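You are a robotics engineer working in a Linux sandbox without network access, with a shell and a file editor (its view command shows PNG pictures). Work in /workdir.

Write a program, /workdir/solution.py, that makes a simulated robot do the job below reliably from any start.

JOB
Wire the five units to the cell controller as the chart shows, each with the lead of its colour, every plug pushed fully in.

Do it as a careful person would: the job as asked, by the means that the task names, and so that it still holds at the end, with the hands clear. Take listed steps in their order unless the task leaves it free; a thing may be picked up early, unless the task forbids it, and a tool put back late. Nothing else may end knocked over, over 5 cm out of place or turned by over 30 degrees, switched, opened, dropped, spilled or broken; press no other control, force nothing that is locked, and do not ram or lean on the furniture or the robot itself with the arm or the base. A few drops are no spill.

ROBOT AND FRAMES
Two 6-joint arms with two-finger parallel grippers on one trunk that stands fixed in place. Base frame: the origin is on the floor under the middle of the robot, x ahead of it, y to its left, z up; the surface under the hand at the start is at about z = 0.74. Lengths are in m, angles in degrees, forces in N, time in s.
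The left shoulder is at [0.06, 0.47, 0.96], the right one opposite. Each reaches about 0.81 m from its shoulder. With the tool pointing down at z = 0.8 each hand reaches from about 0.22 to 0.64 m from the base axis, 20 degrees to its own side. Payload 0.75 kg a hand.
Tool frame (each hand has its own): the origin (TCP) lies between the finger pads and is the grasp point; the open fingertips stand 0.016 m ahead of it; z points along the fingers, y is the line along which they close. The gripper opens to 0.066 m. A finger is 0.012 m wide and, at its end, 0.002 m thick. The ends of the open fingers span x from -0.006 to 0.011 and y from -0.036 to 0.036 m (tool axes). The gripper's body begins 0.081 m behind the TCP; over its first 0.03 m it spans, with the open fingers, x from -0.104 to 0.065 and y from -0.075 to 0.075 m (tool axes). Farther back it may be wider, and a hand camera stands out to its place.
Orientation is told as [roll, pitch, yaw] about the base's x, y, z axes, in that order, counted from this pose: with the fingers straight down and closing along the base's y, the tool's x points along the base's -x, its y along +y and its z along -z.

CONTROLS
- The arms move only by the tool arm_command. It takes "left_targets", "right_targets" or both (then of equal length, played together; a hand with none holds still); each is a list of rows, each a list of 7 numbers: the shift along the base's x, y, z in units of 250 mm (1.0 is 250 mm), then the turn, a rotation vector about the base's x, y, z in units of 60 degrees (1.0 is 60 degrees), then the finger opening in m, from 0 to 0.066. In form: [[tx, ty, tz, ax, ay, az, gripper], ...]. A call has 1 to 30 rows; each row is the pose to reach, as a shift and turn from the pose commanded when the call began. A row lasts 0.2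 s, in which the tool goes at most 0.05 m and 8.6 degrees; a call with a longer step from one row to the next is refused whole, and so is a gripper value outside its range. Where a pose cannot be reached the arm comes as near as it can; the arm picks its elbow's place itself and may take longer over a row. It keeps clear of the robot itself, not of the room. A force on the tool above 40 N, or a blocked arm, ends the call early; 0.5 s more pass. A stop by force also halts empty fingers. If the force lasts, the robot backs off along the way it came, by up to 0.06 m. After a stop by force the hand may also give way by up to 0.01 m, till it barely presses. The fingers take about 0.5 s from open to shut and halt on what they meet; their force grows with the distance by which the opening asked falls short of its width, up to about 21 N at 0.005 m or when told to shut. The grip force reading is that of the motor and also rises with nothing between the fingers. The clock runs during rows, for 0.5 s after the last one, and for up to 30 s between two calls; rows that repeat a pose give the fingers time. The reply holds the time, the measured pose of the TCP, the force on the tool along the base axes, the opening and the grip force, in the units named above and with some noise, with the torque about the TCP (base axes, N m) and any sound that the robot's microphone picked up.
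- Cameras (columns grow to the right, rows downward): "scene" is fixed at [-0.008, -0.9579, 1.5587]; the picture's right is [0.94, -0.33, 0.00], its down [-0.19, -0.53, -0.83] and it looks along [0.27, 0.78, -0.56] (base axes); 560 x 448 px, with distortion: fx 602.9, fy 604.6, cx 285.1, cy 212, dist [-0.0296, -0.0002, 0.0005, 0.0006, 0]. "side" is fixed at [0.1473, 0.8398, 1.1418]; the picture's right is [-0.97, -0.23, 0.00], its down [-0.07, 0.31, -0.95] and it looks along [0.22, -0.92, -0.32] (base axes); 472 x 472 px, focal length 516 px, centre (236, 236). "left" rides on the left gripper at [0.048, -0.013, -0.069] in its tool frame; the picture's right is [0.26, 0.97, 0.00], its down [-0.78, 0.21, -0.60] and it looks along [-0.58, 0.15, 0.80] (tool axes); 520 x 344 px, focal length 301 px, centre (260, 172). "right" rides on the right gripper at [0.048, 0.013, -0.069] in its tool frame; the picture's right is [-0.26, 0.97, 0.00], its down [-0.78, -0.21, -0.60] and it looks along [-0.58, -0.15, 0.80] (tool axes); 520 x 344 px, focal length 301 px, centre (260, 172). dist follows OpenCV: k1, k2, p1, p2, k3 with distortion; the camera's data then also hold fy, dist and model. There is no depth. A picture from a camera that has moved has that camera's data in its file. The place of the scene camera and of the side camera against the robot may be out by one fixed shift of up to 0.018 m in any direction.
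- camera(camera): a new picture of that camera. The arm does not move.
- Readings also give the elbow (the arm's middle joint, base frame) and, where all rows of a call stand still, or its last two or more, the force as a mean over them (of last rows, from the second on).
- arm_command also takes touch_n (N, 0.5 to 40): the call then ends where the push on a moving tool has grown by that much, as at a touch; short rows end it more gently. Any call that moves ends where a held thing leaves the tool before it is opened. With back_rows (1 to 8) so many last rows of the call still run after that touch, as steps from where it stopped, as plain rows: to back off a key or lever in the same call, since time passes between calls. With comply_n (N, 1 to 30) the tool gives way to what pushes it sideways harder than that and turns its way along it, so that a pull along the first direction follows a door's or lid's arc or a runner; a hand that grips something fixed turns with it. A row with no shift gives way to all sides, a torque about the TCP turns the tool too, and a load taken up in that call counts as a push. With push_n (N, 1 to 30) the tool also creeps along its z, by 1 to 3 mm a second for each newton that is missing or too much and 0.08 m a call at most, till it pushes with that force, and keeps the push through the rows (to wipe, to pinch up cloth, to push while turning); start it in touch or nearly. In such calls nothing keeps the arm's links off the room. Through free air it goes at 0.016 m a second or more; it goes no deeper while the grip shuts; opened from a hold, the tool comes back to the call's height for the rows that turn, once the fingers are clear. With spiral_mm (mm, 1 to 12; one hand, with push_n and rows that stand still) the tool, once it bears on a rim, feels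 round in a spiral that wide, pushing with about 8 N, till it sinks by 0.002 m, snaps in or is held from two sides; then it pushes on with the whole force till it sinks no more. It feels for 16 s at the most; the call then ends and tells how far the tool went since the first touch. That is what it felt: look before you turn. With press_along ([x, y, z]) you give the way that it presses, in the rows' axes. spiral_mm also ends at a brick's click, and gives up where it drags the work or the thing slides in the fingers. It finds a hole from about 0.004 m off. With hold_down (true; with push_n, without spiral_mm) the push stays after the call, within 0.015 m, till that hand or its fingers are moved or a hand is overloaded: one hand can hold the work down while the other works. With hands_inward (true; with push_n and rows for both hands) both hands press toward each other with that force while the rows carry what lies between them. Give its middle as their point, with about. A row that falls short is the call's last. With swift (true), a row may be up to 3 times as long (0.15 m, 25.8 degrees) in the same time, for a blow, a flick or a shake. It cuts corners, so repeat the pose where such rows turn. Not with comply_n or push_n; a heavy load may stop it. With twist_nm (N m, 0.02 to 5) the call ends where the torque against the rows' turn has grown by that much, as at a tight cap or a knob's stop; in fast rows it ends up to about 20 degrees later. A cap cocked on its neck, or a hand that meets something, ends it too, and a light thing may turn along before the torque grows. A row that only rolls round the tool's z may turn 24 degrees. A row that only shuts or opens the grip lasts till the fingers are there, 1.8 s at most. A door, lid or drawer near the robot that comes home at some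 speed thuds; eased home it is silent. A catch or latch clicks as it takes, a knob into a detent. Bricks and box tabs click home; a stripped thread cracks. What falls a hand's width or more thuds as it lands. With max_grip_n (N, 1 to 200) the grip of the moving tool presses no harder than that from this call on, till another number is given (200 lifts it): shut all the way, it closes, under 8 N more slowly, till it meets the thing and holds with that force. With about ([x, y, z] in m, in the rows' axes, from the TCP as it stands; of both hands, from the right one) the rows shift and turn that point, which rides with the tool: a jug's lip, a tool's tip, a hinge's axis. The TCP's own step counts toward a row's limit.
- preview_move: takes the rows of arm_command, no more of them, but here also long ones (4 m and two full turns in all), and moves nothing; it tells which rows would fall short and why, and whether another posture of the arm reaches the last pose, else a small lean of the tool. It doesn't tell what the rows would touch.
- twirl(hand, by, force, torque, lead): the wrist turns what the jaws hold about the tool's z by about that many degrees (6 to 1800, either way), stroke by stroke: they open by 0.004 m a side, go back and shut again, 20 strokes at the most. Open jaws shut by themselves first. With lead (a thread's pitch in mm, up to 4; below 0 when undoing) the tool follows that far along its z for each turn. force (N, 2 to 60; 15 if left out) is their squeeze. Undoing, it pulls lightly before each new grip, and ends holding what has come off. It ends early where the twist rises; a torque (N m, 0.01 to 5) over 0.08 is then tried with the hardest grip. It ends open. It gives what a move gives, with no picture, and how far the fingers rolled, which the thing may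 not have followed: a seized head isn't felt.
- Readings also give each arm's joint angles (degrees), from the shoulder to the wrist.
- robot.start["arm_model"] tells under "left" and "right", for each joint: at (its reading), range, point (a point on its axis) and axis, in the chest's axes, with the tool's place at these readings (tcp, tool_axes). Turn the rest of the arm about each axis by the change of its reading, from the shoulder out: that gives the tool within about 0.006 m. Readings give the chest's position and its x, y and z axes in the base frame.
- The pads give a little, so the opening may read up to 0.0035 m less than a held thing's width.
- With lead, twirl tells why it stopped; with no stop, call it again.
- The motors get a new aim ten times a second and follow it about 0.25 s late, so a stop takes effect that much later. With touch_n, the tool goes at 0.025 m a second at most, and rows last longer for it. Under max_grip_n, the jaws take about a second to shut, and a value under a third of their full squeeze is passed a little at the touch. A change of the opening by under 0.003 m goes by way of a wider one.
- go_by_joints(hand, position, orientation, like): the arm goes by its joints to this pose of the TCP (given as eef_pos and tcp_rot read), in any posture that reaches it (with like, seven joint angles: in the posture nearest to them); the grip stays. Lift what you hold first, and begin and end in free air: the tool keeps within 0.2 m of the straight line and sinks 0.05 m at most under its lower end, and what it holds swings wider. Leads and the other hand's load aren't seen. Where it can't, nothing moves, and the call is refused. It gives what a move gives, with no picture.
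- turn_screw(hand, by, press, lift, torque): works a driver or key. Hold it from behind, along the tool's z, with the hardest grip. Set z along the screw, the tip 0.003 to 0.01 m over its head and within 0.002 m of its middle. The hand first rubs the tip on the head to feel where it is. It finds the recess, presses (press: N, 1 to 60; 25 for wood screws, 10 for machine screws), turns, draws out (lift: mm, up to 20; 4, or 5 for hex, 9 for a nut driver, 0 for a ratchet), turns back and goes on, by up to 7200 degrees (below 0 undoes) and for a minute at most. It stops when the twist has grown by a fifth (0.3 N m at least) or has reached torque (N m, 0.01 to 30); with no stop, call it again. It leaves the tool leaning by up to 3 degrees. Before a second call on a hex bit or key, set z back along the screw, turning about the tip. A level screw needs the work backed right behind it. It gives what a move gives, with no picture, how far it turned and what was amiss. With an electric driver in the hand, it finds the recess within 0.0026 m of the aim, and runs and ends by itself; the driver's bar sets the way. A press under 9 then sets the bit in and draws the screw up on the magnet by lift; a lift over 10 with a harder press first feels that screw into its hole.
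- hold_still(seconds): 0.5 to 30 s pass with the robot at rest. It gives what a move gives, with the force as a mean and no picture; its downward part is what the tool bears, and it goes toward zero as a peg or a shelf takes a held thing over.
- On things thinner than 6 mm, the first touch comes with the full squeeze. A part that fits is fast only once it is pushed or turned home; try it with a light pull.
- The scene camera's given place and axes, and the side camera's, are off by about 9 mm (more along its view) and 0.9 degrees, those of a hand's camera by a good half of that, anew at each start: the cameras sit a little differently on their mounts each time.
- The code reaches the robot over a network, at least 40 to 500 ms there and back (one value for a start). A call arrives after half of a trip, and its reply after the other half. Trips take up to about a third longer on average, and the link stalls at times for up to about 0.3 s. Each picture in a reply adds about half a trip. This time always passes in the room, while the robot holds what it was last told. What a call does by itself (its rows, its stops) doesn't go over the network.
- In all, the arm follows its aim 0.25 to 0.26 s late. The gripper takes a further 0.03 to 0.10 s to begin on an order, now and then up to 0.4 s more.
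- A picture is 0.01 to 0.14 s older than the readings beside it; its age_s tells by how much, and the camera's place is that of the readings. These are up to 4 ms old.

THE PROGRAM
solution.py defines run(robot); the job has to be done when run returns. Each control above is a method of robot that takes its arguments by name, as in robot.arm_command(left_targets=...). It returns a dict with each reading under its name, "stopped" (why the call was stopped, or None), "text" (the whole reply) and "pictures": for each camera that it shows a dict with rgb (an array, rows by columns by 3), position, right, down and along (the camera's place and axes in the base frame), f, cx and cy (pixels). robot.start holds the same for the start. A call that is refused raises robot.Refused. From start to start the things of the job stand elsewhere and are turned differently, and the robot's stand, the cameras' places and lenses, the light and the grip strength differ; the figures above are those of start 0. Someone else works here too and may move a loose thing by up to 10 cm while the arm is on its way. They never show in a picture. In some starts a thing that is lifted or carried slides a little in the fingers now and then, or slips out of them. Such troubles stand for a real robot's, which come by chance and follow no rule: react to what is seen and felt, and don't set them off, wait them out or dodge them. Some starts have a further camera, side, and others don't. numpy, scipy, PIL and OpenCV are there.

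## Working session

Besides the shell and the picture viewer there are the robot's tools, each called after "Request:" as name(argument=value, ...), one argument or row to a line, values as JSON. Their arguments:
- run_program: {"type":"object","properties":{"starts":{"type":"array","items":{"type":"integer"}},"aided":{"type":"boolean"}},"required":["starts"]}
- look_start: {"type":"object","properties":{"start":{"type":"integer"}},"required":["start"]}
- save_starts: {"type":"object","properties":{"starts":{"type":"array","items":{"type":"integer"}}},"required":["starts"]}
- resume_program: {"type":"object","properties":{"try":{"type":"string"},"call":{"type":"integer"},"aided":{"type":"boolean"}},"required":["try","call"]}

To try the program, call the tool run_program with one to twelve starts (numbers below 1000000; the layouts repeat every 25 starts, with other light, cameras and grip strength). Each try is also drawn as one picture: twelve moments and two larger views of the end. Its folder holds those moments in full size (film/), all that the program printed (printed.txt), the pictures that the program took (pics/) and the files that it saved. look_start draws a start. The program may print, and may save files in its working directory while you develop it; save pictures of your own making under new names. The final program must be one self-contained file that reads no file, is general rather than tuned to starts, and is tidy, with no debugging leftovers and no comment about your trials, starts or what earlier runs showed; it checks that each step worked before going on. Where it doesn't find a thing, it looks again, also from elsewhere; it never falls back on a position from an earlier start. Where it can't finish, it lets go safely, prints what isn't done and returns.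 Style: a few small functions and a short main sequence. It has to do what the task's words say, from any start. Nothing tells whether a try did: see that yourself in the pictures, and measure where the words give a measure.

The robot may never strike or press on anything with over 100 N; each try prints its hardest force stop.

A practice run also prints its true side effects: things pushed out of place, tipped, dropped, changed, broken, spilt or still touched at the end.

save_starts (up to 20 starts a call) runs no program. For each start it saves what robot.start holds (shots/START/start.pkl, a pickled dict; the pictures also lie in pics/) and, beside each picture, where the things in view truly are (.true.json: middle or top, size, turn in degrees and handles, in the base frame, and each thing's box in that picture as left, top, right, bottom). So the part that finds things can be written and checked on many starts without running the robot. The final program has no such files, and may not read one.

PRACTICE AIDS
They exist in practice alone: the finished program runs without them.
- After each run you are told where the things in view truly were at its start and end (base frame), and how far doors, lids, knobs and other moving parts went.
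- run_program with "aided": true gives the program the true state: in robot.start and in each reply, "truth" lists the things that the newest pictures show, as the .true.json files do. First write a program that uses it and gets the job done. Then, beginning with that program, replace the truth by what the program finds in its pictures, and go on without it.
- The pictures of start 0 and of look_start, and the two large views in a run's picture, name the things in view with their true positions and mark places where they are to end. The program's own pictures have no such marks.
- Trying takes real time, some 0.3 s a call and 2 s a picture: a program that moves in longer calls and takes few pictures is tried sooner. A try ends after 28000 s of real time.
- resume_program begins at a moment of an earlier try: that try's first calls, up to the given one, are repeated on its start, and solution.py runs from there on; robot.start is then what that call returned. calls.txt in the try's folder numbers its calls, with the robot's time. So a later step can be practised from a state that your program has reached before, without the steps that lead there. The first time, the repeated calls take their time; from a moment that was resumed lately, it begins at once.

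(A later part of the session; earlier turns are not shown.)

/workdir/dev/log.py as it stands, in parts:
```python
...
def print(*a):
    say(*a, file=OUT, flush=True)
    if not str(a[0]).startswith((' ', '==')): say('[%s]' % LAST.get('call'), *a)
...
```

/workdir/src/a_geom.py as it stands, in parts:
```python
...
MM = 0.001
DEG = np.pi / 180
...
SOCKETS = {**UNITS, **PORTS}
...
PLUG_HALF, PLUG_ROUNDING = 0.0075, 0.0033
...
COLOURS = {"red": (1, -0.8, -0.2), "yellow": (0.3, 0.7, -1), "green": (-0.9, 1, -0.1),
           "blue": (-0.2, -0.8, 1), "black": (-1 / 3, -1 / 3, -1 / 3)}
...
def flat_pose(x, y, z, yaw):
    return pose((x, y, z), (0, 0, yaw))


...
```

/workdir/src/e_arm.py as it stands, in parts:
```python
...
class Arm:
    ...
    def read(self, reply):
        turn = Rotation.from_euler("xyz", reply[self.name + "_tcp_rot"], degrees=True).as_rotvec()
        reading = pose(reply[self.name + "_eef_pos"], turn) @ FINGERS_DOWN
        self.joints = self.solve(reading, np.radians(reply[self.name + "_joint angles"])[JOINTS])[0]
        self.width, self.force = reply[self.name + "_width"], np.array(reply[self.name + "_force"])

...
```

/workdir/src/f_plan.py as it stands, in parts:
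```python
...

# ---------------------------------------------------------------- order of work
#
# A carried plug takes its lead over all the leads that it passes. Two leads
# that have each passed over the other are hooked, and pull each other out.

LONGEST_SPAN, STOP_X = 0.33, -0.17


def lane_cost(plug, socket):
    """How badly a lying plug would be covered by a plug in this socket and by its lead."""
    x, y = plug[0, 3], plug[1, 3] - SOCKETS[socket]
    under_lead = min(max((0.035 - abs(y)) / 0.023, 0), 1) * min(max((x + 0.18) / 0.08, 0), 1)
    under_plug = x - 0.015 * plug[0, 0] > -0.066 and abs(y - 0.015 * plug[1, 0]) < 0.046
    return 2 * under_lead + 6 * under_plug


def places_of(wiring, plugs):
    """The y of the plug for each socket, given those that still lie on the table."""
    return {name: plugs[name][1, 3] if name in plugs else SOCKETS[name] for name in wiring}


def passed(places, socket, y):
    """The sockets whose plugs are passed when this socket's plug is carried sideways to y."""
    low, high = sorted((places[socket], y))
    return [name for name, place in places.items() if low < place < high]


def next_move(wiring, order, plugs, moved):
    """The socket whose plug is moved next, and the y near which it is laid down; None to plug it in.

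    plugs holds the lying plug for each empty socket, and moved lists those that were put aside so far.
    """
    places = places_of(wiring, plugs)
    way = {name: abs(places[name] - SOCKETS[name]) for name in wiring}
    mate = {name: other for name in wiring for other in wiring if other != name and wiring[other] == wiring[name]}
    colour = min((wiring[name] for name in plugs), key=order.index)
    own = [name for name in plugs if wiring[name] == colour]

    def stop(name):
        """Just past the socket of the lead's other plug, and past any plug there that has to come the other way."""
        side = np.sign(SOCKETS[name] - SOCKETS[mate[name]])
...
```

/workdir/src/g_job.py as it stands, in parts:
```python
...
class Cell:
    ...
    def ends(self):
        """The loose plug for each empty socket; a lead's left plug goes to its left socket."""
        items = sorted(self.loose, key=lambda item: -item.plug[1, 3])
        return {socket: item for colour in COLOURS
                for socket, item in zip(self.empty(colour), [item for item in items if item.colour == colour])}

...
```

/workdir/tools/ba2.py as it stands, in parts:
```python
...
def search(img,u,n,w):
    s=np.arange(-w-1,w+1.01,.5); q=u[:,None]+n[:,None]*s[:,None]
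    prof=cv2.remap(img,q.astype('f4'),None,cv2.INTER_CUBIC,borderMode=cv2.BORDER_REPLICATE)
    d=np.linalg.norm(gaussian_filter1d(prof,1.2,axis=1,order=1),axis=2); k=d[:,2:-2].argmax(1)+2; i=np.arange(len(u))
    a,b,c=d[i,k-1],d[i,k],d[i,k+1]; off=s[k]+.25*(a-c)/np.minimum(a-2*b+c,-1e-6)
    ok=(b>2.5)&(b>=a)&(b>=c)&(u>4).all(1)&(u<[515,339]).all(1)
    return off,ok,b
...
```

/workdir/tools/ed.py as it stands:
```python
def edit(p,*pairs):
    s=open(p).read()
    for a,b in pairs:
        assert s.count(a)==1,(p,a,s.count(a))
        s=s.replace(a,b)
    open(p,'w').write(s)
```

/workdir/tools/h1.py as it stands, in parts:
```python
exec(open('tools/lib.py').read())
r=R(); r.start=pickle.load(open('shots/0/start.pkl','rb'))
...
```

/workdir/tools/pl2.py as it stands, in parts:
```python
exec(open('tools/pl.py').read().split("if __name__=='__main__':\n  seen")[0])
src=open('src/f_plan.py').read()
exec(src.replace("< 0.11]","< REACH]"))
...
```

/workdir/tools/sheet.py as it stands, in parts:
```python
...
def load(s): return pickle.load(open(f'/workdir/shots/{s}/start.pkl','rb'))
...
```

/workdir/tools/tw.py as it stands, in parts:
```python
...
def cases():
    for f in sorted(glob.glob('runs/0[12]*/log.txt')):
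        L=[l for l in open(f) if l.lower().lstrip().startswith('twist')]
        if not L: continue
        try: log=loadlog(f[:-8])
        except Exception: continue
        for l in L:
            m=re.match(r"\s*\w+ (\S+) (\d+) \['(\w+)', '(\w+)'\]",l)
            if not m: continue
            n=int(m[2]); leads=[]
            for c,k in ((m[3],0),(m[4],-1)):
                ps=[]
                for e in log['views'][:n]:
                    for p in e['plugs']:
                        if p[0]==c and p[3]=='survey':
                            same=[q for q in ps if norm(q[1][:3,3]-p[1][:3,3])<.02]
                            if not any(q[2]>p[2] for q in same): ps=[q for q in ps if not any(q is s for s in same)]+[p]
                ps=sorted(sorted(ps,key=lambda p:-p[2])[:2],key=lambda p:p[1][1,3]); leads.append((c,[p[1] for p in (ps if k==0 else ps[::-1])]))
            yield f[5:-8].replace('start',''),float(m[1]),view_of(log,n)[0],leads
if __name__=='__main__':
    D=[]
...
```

```bash
cd /workdir && cp -r src old/v24 && python - <<'E'
exec(open('tools/ed.py').read())
s=open('src/f_plan.py').read()
a=s.index('# ---------------------------------------------------------------- order of work')
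new='''# ---------------------------------------------------------------- order of work
#
# A carried plug takes its lead over all the leads that it passes, and a plug that
# is taken out from inside another lead's loop hooks that lead. So a lead is only
# wired when no other plug lies between its sockets: those are parked first.

KEEP_OFF, APART, LEEWAY, TABLE_HALF = 0.05, 0.055, 0.02, 0.47
EASY_SPAN, LONGEST_SPAN, ARM_OVERLAP, STOP_X, MOST_MOVES = 0.36, 0.42, 0.09, -0.17, 5


def lane_cost(plug, socket):
    """How badly a lying plug would be covered by a plug in this socket and by its lead."""
    x, y = plug[0, 3], plug[1, 3] - SOCKETS[socket]
    under_lead = min(max((0.035 - abs(y)) / 0.023, 0), 1) * min(max((x + 0.18) / 0.08, 0), 1)
    under_plug = x - 0.015 * plug[0, 0] > -0.066 and abs(y - 0.015 * plug[1, 0]) < 0.046
    return 2 * under_lead + 6 * under_plug


def overlap(one, other):
    """How far two ranges of y overlap; below zero if they lie apart."""
    return min(max(one), max(other)) - max(min(one), min(other))


def gaps_between(ranges):
    """The stretches of the table that keep off all these ranges of y and have room for a lead."""
    low = -TABLE_HALF
    for start, end in sorted(map(sorted, ranges)) + [(TABLE_HALF + KEEP_OFF, 0)]:
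        if start - KEEP_OFF - low > APART:
            yield low, start - KEEP_OFF
        low = max(low, end + KEEP_OFF)


class Plan:
    """An order of the leads, and the moves that follow from it; middle is the y straight ahead of the robot.

    The methods are given plugs, the lying plug for each empty socket, and moved, the sockets of all moves so far.
    """

    def __init__(self, wiring, order, middle):
        self.wiring, self.middle = wiring, middle
        self.ends = {colour: sorted((name for name in wiring if wiring[name] == colour), key=SOCKETS.get)
                     for colour in order}

    def places(self, colour, plugs=()):
        """The y of a lead's right and left plug; without lying plugs, that of its sockets."""
        return [plugs[name][1, 3] if name in plugs else SOCKETS[name] for name in self.ends[colour]]

    def waiting(self, plugs):
        return [colour for colour, names in self.ends.items() if any(name in plugs for name in names)]

    def covers(self, colour, other, plugs):
        """Whether a lead, once wired, would lie on another one that still waits."""
        lanes = product(self.ends[colour], (plugs[name] for name in self.ends[other] if name in plugs))
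        return (overlap(self.places(colour), self.places(other, plugs)) > LEEWAY - KEEP_OFF
                or any(lane_cost(plug, socket) > 1 for socket, plug in lanes))

    def parking(self, colour, plugs):
        """Where a lead's plugs can wait, off the other lying leads and off those that are wired before it."""
        waiting, (right, left) = self.waiting(plugs), self.places(colour, plugs)
        taken = [self.places(other, plugs) for other in waiting if other != colour]
        taken += [self.places(other) for other in waiting[:waiting.index(colour)]]
        sockets, options = self.places(colour), []
        for low, high in gaps_between(taken):
            stays = [-LEEWAY < y - low - APART * end < high - low - APART + LEEWAY
                     for end, y in enumerate((right, left))]
            to_right = right if stays[0] else min(max(sockets[0], low), (left if stays[1] else high) - APART)
            to_left = left if stays[1] else min(max(sockets[1], to_right + APART), high)
            if all(stay or name in plugs for stay, name in zip(stays, self.ends[colour])):
                options.append((abs(to_right - right) + abs(to_left - left), [to_right, to_left]))
        return min(options, default=(0, [right, left]))[1]

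    def step(self, colour, plugs, goals, end):
        """How good it is to move a lead's right (0) or left (1) plug toward its goal now, and to which y it can go."""
        (name, mate), places = np.roll(self.ends[colour], end), self.places(colour, plugs)
        start, goal, anchor, side = places[end], goals[end], places[1 - end], 2 * end - 1
        way = np.sign(goal - start)
        one_arm = min(way * (self.middle - start), way * (goal - self.middle)) < ARM_OVERLAP
        covers_mate = goal == SOCKETS[name] and mate in plugs and lane_cost(plugs[mate], name) > 1
        if one_arm and APART - LEEWAY < side * (goal - anchor) < EASY_SPAN and not covers_mate:
            return 1 - abs(goal - start), goal
        far_enough = way * max(way * goals[1 - end] + APART, way * self.middle - ARM_OVERLAP / 2)
        limits = [anchor + side * LONGEST_SPAN, far_enough] if way == side else [anchor + side * APART]
        stop = way * min(way * y for y in limits + [goal if one_arm else self.middle + way * ARM_OVERLAP])
        return way * (stop - start), stop

    def next_move(self, plugs, moved):
        """The socket whose plug is moved next, and the y near which it is laid down; None to plug it in."""
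        due, *others = self.waiting(plugs)
        begun = [self.wiring[name] for name in moved]
        others = [colour for colour in others if [colour] == begun[-1:]] + [
            colour for colour in others if self.covers(due, colour, plugs)
            and not (due in begun and overlap(self.places(due, plugs), self.places(colour, plugs)) > 0)]
        for colour in others + [due]:
            goals = self.places(due) if colour == due else self.parking(colour, plugs)
            steps = [(*self.step(colour, plugs, goals, end), name) for end, name in enumerate(self.ends[colour])
                     if name in plugs and (colour == due or goals[end] != plugs[name][1, 3])]
            if steps:
                _, y, socket = max(steps)
                return socket, None if y == SOCKETS[socket] or moved.count(socket) >= MOST_MOVES else y

    def effort(self, plugs, moved=(), first=None):
        """The number of moves, from a first one if it is given; a lead that is wired over a waiting one adds more."""
        lying, moved, cost = dict(plugs), list(moved), 0
        while lying:
            socket, stop = first or self.next_move(lying, moved)
            first, moved, colour = None, moved + [socket], self.wiring[socket]
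            cost += 1 + abs(lying.pop(socket)[1, 3] - (SOCKETS[socket] if stop is None else stop))
            if stop is not None:
                lying[socket] = flat_pose(STOP_X, stop, PLUG_HALF, 0)
            elif colour not in self.waiting(lying):
                cost += 10 * sum(self.covers(colour, other, lying) for other in self.waiting(lying))
        return cost


def best_plan(wiring, plugs, middle):
    return min((Plan(wiring, order, middle) for order in permutations(COLOURS)), key=lambda plan: plan.effort(plugs))
'''
open('src/f_plan.py','w').write(s[:a]+new)
E
cat > tools/pl.py <<'E'
import glob,re,sys,time
exec(open('tools/lib.py').read())
W={'SUPPLY':'red','24 V':'red','STOP':'yellow','IN 2':'yellow','DOOR':'blue','IN 1':'blue','LAMP':'green','OUT 3':'green','HORN':'black','OUT 1':'black'}
def states():
    if os.path.exists('/tmp/lay.pkl'): return pickle.load(open('/tmp/lay.pkl','rb'))
    S={}
    for f in sorted(glob.glob('runs/0[12]*/log.txt'),reverse=True):
        lay=int(re.search(r'start(\d+)',f)[1])%25
        if lay in S: continue
        j=next((x for x in open(f) if x.startswith('== job')),'')
        it=[(c,*map(int,v)) for c,*v in re.findall(r'(\w\w\w)\((-?\d+) (-?\d+) (-?\d+)\)',j)]
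        if len(it)==10:
            P={}
            for c in COLOURS:
                so=sorted([n for n in W if W[n]==c],key=lambda n:-SOCKETS[n])
                for n,t in zip(so,sorted([t for t in it if t[0]==c[:3]],key=lambda t:-t[2])): P[n]=flat_pose(t[1]*MM,t[2]*MM,PLUG_HALF,t[3]*DEG)
            S[lay]=P,-pickle.load(open(f[:-3]+'pkl','rb'))['views'][12]['state'][1]
    pickle.dump(S,open('/tmp/lay.pkl','wb')); return S
def seq(plan,P):
    lying,moved,out=dict(P),[],[]
    while lying:
        s,y=plan.next_move(lying,moved); moved.append(s); del lying[s]; out.append(s.replace(' ','')+('' if y is None else '@%d'%(y*1000)))
        if y is not None: lying[s]=flat_pose(STOP_X,y,PLUG_HALF,0)
    return ' '.join(out)
if __name__=='__main__':
    for lay,(P,m) in sorted(states().items()):
        t=time.time(); p=best_plan(W,P,m)
        print(lay,'m%d'%(m*1000),'%.1f'%p.effort(P),' '.join('%s%d/%d'%(c[:1] if c!='black' else 'k',*[y*1000 for y in p.places(c,P)[::-1]]) for c in p.ends),'%.1fs'%(time.time()-t)); print('     ',seq(p,P))
E
cat tools/lib.py | head -8; python tools/pl.py
```

```text
import sys,pickle,time,json,glob,os; sys.path.insert(0,'tools')
from mont import mont
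from pics import *
exec(''.join(open(f).read() for f in sorted(glob.glob('src/[a-y]_*.py'))))
np.set_printoptions(precision=1,suppress=True,linewidth=200)
class R: pass
def show(v,k=1):
    im=np.clip(v.rgb[...,::-1]*130*(.6+.4*v.clear[...,None])+30*(1-v.clear[...,None])*[1,0,0],0,255).astype('u1')
0 m-24 18.4 r178/112 g-250/-319 k30/-38 y-96/-164 b334/264 0.7s
      IN1@425 DOOR@370 24V SUPPLY STOP@135 IN2@65 OUT3 LAMP HORN@-80 OUT1 HORN IN2 STOP DOOR@19 IN1 DOOR
1 m-39 17.1 r176/107 g-216/-281 y-59/-118 k13/-53 b377/309 0.6s
      IN1@425 DOOR@370 24V SUPPLY STOP IN2@63 LAMP OUT3 HORN@-80 OUT1 IN2 HORN DOOR@5 IN1 DOOR
2 m17 19.7 r194/120 g-300/-368 y-146/-216 k48/-17 b312/246 0.7s
      IN1@425 DOOR@370 24V SUPPLY STOP@107 IN2@52 STOP IN2@98 OUT3 LAMP HORN@-80 OUT1 IN2 HORN DOOR@19 IN1 DOOR
3 m51 17.2 r185/124 g-271/-327 k23/-43 y-1/-71 b344/276 0.7s
      IN1@425 DOOR@370 24V SUPPLY OUT3 LAMP STOP IN2@73 HORN@-80 OUT1 HORN IN2 DOOR@19 IN1 DOOR
4 m29 16.4 r171/102 y-119/-189 g-263/-328 k-10/-79 b291/230 0.7s
      IN1@425 DOOR@370 24V SUPPLY STOP@80 IN2 STOP OUT3 LAMP OUT1 HORN DOOR@19 IN1 DOOR
5 m60 16.3 r140/70 y-98/-168 g-255/-319 k-11/-70 b346/286 0.7s
      IN1@425 DOOR@370 SUPPLY 24V STOP@80 IN2 STOP OUT3 LAMP OUT1 HORN DOOR@19 IN1 DOOR
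6 m-84 17.2 r165/106 g-157/-226 k21/-48 y-7/-77 b322/255 0.7s
      IN1@425 DOOR@370 24V SUPPLY OUT3 LAMP STOP IN2@71 HORN@-80 OUT1 HORN IN2 DOOR@5 IN1 DOOR
7 m14 19.0 g-280/-344 k27/-36 b322/251 r181/110 y-158/-228 0.7s
      IN2@-454 STOP@-399 OUT3 LAMP HORN@-80 OUT1 HORN DOOR@19 IN1 DOOR 24V SUPPLY STOP@-34 IN2@-89 STOP IN2
8 m-39 19.2 g-213/-283 k77/16 b320/256 r202/131 y-39/-104 0.6s
      IN2@-454 STOP@-399 LAMP OUT3 HORN@-80 OUT1 HORN DOOR@5 IN1 DOOR 24V SUPPLY STOP@-34 IN2@-89 STOP IN2
9 m-80 17.4 r151/85 g-255/-322 k9/-54 y-100/-167 b333/269 0.4s
      IN1@425 DOOR@370 SUPPLY 24V STOP@114 IN2@59 OUT3 LAMP HORN OUT1 IN2 STOP DOOR@5 IN1 DOOR
10 m20 18.9 g-213/-282 k27/-40 b327/261 r185/115 y-161/-225 0.5s
      IN2@-454 STOP@-399 LAMP OUT3 HORN@-80 OUT1 HORN DOOR@19 IN1 DOOR 24V SUPPLY STOP@-34 IN2@-89 STOP IN2
11 m116 20.0 g-234/-302 k44/-24 b319/254 r255/185 y-130/-199 0.5s
      IN2@-454 STOP@-399 LAMP OUT3 HORN@-80 OUT1 HORN DOOR@26 IN1 DOOR 24V SUPPLY STOP@-34 IN2@-89 STOP@80 IN2 STOP
12 m-27 19.5 r147/80 g-316/-380 y-146/-212 k18/-49 b391/323 0.4s
      IN1@425 DOOR@370 SUPPLY 24V STOP@62 IN2@7 STOP IN2@68 OUT3 LAMP HORN@-80 OUT1 IN2 HORN DOOR@17 IN1 DOOR
13 m-10 18.8 r172/107 y-110/-174 k-11/-73 b309/245 g-279/-339 0.5s
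      IN1@425 DOOR@370 24V SUPPLY STOP@79 IN2 STOP LAMP@-454 OUT3@-399 OUT1 HORN DOOR@19 IN1 DOOR OUT3 LAMP
14 m66 17.5 r143/83 g-295/-365 y-125/-195 k4/-57 b350/288 0.4s
      IN1@425 DOOR@370 SUPPLY 24V STOP@109 IN2@54 OUT3 LAMP HORN OUT1 IN2 STOP DOOR@19 IN1 DOOR
15 m117 19.6 r212/142 g-211/-273 k104/36 y-88/-156 b319/249 0.5s
      OUT1@75 IN1@425 DOOR@370 24V SUPPLY STOP@180 IN2@125 LAMP OUT3 HORN@-80 OUT1 HORN STOP IN2 DOOR@27 IN1 DOOR
16 m21 18.9 r188/119 y-91/-159 g-211/-281 b319/248 k45/-17 0.5s
      IN1@425 DOOR@370 24V SUPPLY HORN@-375 OUT1@-331 STOP@80 IN2 STOP LAMP OUT3 DOOR@19 IN1 DOOR OUT1 HORN
17 m-75 18.2 r216/155 g-239/-296 k29/-38 y-86/-148 b379/309 0.5s
      IN1@425 DOOR@370 24V SUPPLY STOP@134 IN2@79 LAMP OUT3 HORN@-80 OUT1 HORN IN2 STOP DOOR@5 IN1 DOOR
18 m-31 17.6 r151/87 g-318/-384 y-68/-135 k27/-35 b308/241 0.5s
      IN1@425 DOOR@370 SUPPLY 24V STOP IN2@58 OUT3 LAMP HORN@-80 OUT1 IN2 HORN DOOR@13 IN1 DOOR
19 m23 16.4 r192/122 y-135/-189 g-278/-343 k-11/-67 b315/245 0.7s
      IN1@425 DOOR@370 24V SUPPLY STOP@80 IN2 STOP OUT3 LAMP OUT1 HORN DOOR@19 IN1 DOOR
20 m23 19.0 r176/113 y-113/-180 g-236/-295 b316/251 k10/-52 0.5s
      IN1@425 DOOR@370 24V SUPPLY HORN@-399 OUT1@-345 STOP@80 IN2 STOP LAMP OUT3 DOOR@19 IN1 DOOR OUT1 HORN
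21 m26 20.3 g-270/-325 k32/-36 b307/245 r77/11 y-112/-181 0.7s
      IN2@-454 STOP@-399 OUT3 LAMP HORN@-80 OUT1 HORN SUPPLY@195 24V DOOR@19 IN1 DOOR SUPPLY STOP@-34 IN2@-89 STOP IN2
22 m85 18.6 r162/97 g-270/-326 k53/-16 y-96/-163 b308/249 0.7s
      IN1@425 DOOR@370 SUPPLY 24V STOP@158 IN2@103 OUT3 LAMP HORN@-80 OUT1 HORN STOP IN2 DOOR@19 IN1 DOOR
23 m25 19.2 g-236/-299 k148/79 b312/249 r184/116 y-114/-183 0.8s
      IN2@-454 STOP@-399 OUT3 LAMP HORN@-80 OUT1 HORN DOOR@19 IN1 DOOR 24V SUPPLY STOP@-34 IN2@-89 STOP IN2
24 m-35 17.3 r180/118 g-230/-293 k8/-60 y-109/-169 b300/246 0.7s
      IN1@425 DOOR@370 24V SUPPLY STOP@113 IN2@54 LAMP OUT3 HORN OUT1 IN2 STOP DOOR@9 IN1 DOOR
```

```bash
cd /workdir && wc -l src/*.py dev/*.py && cat src/f_plan.py
```

```text
  124 src/a_geom.py
  289 src/b_view.py
  233 src/c_plug.py
   59 src/d_chart.py
  192 src/e_arm.py
  192 src/f_plan.py
  662 src/g_job.py
   12 dev/collect.py
    5 dev/fix.py
   87 dev/log.py
   11 dev/short.py
   62 dev/t1.py
 1928 total


# ---------------------------------------------------------------- planning

SNUG, PINCH, NARROW, OPEN, WIDE = 0.0175, 0.02, 0.026, 0.032, 0.066
PITCHES = np.array([17, 24, 30, 36]) * DEG
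ROLLS = np.array([0, 10, -10, 20, -20, 30, -30]) * DEG
STEEP_PITCHES = np.array([-22, -10, 0, 10]) * DEG
EASY_PITCH, TOO_HARD = 24 * DEG, 8
# Down at the table, a hand's camera has to stay so far ahead in the base frame to clear the robot's body.
BODY_FRONT = 0.23
EQUIPMENT = [((0, -0.39, 0), (0.3, 0.37, BOX_TOP)), ((0.012, -0.39, 0), (0.3, 0.37, 0.1))]
CLEAR_OF_PLUG = pose((0.008, 0, -0.035))


def grasp(pitch):
    """The tool's pose in a lying plug's frame, leaning back from the pin by pitch."""
    tool = pose(turn=(0, -pitch, 0)) @ FINGERS_DOWN
    tips = apply(tool, FINGER[[1, 3]])
    return shifted(tool, np.array([0.003 - tips[:, 0].mean(), 0, 0.0018 - PLUG_HALF - tips[:, 2].min()]))


def seat(socket, roll=0.0, depth=PIN_LENGTH):
    """The pose of a plug whose pin is so deep in a socket."""
    return pose(socket_place(socket) + (depth - PIN_TIP, 0, 0), (roll, 0, 0))


def tip_in(socket, plug):
    """Where a plug's tip is from the mouth of a socket: its depth, and its miss to the left and up."""
    return apply(plug, (PIN_TIP, 0, 0)) - socket_place(socket)


def room_of(socket):
    """The box that a plug in this socket takes up."""
    return socket_place(socket) - (0.045, 0.008, 0.008), socket_place(socket) + 0.008


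def hand_points():
    """Points on the open fingers and on the underside of the gripper's body."""
    points = [block(np.linspace(-0.104, 0.065, 5), np.linspace(-0.075, 0.075, 5), [-0.081])]
    for back in np.linspace(0, 0.096, 13):
        xs, ys = (-0.0013 - 0.37 * back, 0.0084 + 0.21 * back), OPEN / 2 + np.array([0, 0.002 + 0.42 * back])
        points.append(block(xs, np.r_[ys, ys.mean(), -ys, -ys.mean()], [0.016 - back]))
    return np.vstack(points)


def clearance(tool, boxes):
    """The least distance of the open hand from these boxes."""
    points = apply(tool, hand_points())
    return min(np.maximum(low - points, points - high).max(1).min() for low, high in boxes)


def pick_cost(arm, plug, pitch, filled):
    tool = plug @ grasp(pitch)
    room = clearance(tool, EQUIPMENT + [room_of(socket) for socket in filled])
    if room < 0.003:
        return np.inf
    behind = BODY_FRONT - arm.in_base(tool @ CLEAR_OF_PLUG @ arm.mount)[0]
    tight = (max(0.007 - room, 0) / 0.003) ** 2 + (max(behind + 0.01, 0) / 0.008) ** 2
    return arm.strain(tool) + tight + ((pitch - EASY_PITCH) / (15 * DEG)) ** 2


def best_roll(arm, socket, pitch):
    """The easiest roll about the pin for plugging in, as (cost, roll)."""
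    return min((arm.strain(seat(socket, roll) @ grasp(pitch)) + (roll / (25 * DEG)) ** 2, roll) for roll in ROLLS)


def aimed(arm, eye, target, above):
    """The tool's pose with its camera at eye (base frame), seeing the target so far above the picture's middle."""
    eye = apply(inv(flat_pose(*arm.state[:4])), np.multiply(eye, (1, arm.side, 1)))
    along = (target - eye) / norm(target - eye)
    down = np.cross(along, (0, 1, 0)) / np.hypot(along[0], along[2])
    turn = Rotation.from_matrix(np.c_[np.cross(down, along), down, along]).as_rotvec()
    return pose(eye, turn) @ pose(turn=(-above, 0, 0)) @ inv(arm.mount)


# ---------------------------------------------------------------- order of work
#
# A carried plug takes its lead over all the leads that it passes, and a plug that
# is taken out from inside another lead's loop hooks that lead. So a lead is only
# wired when no other plug lies between its sockets: those are parked first.

KEEP_OFF, APART, LEEWAY, TABLE_HALF = 0.05, 0.055, 0.02, 0.47
EASY_SPAN, LONGEST_SPAN, ARM_OVERLAP, STOP_X, MOST_MOVES = 0.36, 0.42, 0.09, -0.17, 5


def lane_cost(plug, socket):
    """How badly a lying plug would be covered by a plug in this socket and by its lead."""
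    x, y = plug[0, 3], plug[1, 3] - SOCKETS[socket]
    under_lead = min(max((0.035 - abs(y)) / 0.023, 0), 1) * min(max((x + 0.18) / 0.08, 0), 1)
    under_plug = x - 0.015 * plug[0, 0] > -0.066 and abs(y - 0.015 * plug[1, 0]) < 0.046
    return 2 * under_lead + 6 * under_plug


def overlap(one, other):
    """How far two ranges of y overlap; below zero if they lie apart."""
    return min(max(one), max(other)) - max(min(one), min(other))


def gaps_between(ranges):
    """The stretches of the table that keep off all these ranges of y and have room for a lead."""
    low = -TABLE_HALF
    for start, end in sorted(map(sorted, ranges)) + [(TABLE_HALF + KEEP_OFF, 0)]:
        if start - KEEP_OFF - low > APART:
            yield low, start - KEEP_OFF
        low = max(low, end + KEEP_OFF)


class Plan:
    """An order of the leads, and the moves that follow from it; middle is the y straight ahead of the robot.

    The methods are given plugs, the lying plug for each empty socket, and moved, the sockets of all moves so far.
    """

    def __init__(self, wiring, order, middle):
        self.wiring, self.middle = wiring, middle
        self.ends = {colour: sorted((name for name in wiring if wiring[name] == colour), key=SOCKETS.get)
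                     for colour in order}

    def places(self, colour, plugs=()):
        """The y of a lead's right and left plug; without lying plugs, that of its sockets."""
        return [plugs[name][1, 3] if name in plugs else SOCKETS[name] for name in self.ends[colour]]

    def waiting(self, plugs):
        return [colour for colour, names in self.ends.items() if any(name in plugs for name in names)]

    def covers(self, colour, other, plugs):
        """Whether a lead, once wired, would lie on another one that still waits."""
        lanes = product(self.ends[colour], (plugs[name] for name in self.ends[other] if name in plugs))
        return (overlap(self.places(colour), self.places(other, plugs)) > LEEWAY - KEEP_OFF
                or any(lane_cost(plug, socket) > 1 for socket, plug in lanes))

    def parking(self, colour, plugs):
        """Where a lead's plugs can wait, off the other lying leads and off those that are wired before it."""
        waiting, (right, left) = self.waiting(plugs), self.places(colour, plugs)
        taken = [self.places(other, plugs) for other in waiting if other != colour]
        taken += [self.places(other) for other in waiting[:waiting.index(colour)]]
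        sockets, options = self.places(colour), []
        for low, high in gaps_between(taken):
            stays = [-LEEWAY < y - low - APART * end < high - low - APART + LEEWAY
                     for end, y in enumerate((right, left))]
            to_right = right if stays[0] else min(max(sockets[0], low), (left if stays[1] else high) - APART)
            to_left = left if stays[1] else min(max(sockets[1], to_right + APART), high)
            if all(stay or name in plugs for stay, name in zip(stays, self.ends[colour])):
                options.append((abs(to_right - right) + abs(to_left - left), [to_right, to_left]))
        return min(options, default=(0, [right, left]))[1]

    def step(self, colour, plugs, goals, end):
        """How good it is to move a lead's right (0) or left (1) plug toward its goal now, and to which y it can go."""
        (name, mate), places = np.roll(self.ends[colour], end), self.places(colour, plugs)
        start, goal, anchor, side = places[end], goals[end], places[1 - end], 2 * end - 1
        way = np.sign(goal - start)
        one_arm = min(way * (self.middle - start), way * (goal - self.middle)) < ARM_OVERLAP
        covers_mate = goal == SOCKETS[name] and mate in plugs and lane_cost(plugs[mate], name) > 1
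        if one_arm and APART - LEEWAY < side * (goal - anchor) < EASY_SPAN and not covers_mate:
            return 1 - abs(goal - start), goal
        far_enough = way * max(way * goals[1 - end] + APART, way * self.middle - ARM_OVERLAP / 2)
        limits = [anchor + side * LONGEST_SPAN, far_enough] if way == side else [anchor + side * APART]
        stop = way * min(way * y for y in limits + [goal if one_arm else self.middle + way * ARM_OVERLAP])
        return way * (stop - start), stop

    def next_move(self, plugs, moved):
        """The socket whose plug is moved next, and the y near which it is laid down; None to plug it in."""
        due, *others = self.waiting(plugs)
        begun = [self.wiring[name] for name in moved]
        others = [colour for colour in others if [colour] == begun[-1:]] + [
            colour for colour in others if self.covers(due, colour, plugs)
            and not (due in begun and overlap(self.places(due, plugs), self.places(colour, plugs)) > 0)]
        for colour in others + [due]:
            goals = self.places(due) if colour == due else self.parking(colour, plugs)
            steps = [(*self.step(colour, plugs, goals, end), name) for end, name in enumerate(self.ends[colour])
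                     if name in plugs and (colour == due or goals[end] != plugs[name][1, 3])]
            if steps:
                _, y, socket = max(steps)
                return socket, None if y == SOCKETS[socket] or moved.count(socket) >= MOST_MOVES else y

    def effort(self, plugs, moved=(), first=None):
        """The number of moves, from a first one if it is given; a lead that is wired over a waiting one adds more."""
        lying, moved, cost = dict(plugs), list(moved), 0
        while lying:
            socket, stop = first or self.next_move(lying, moved)
            first, moved, colour = None, moved + [socket], self.wiring[socket]
            cost += 1 + abs(lying.pop(socket)[1, 3] - (SOCKETS[socket] if stop is None else stop))
            if stop is not None:
                lying[socket] = flat_pose(STOP_X, stop, PLUG_HALF, 0)
            elif colour not in self.waiting(lying):
                cost += 10 * sum(self.covers(colour, other, lying) for other in self.waiting(lying))
        return cost


def best_plan(wiring, plugs, middle):
    return min((Plan(wiring, order, middle) for order in permutations(COLOURS)), key=lambda plan: plan.effort(plugs))
```

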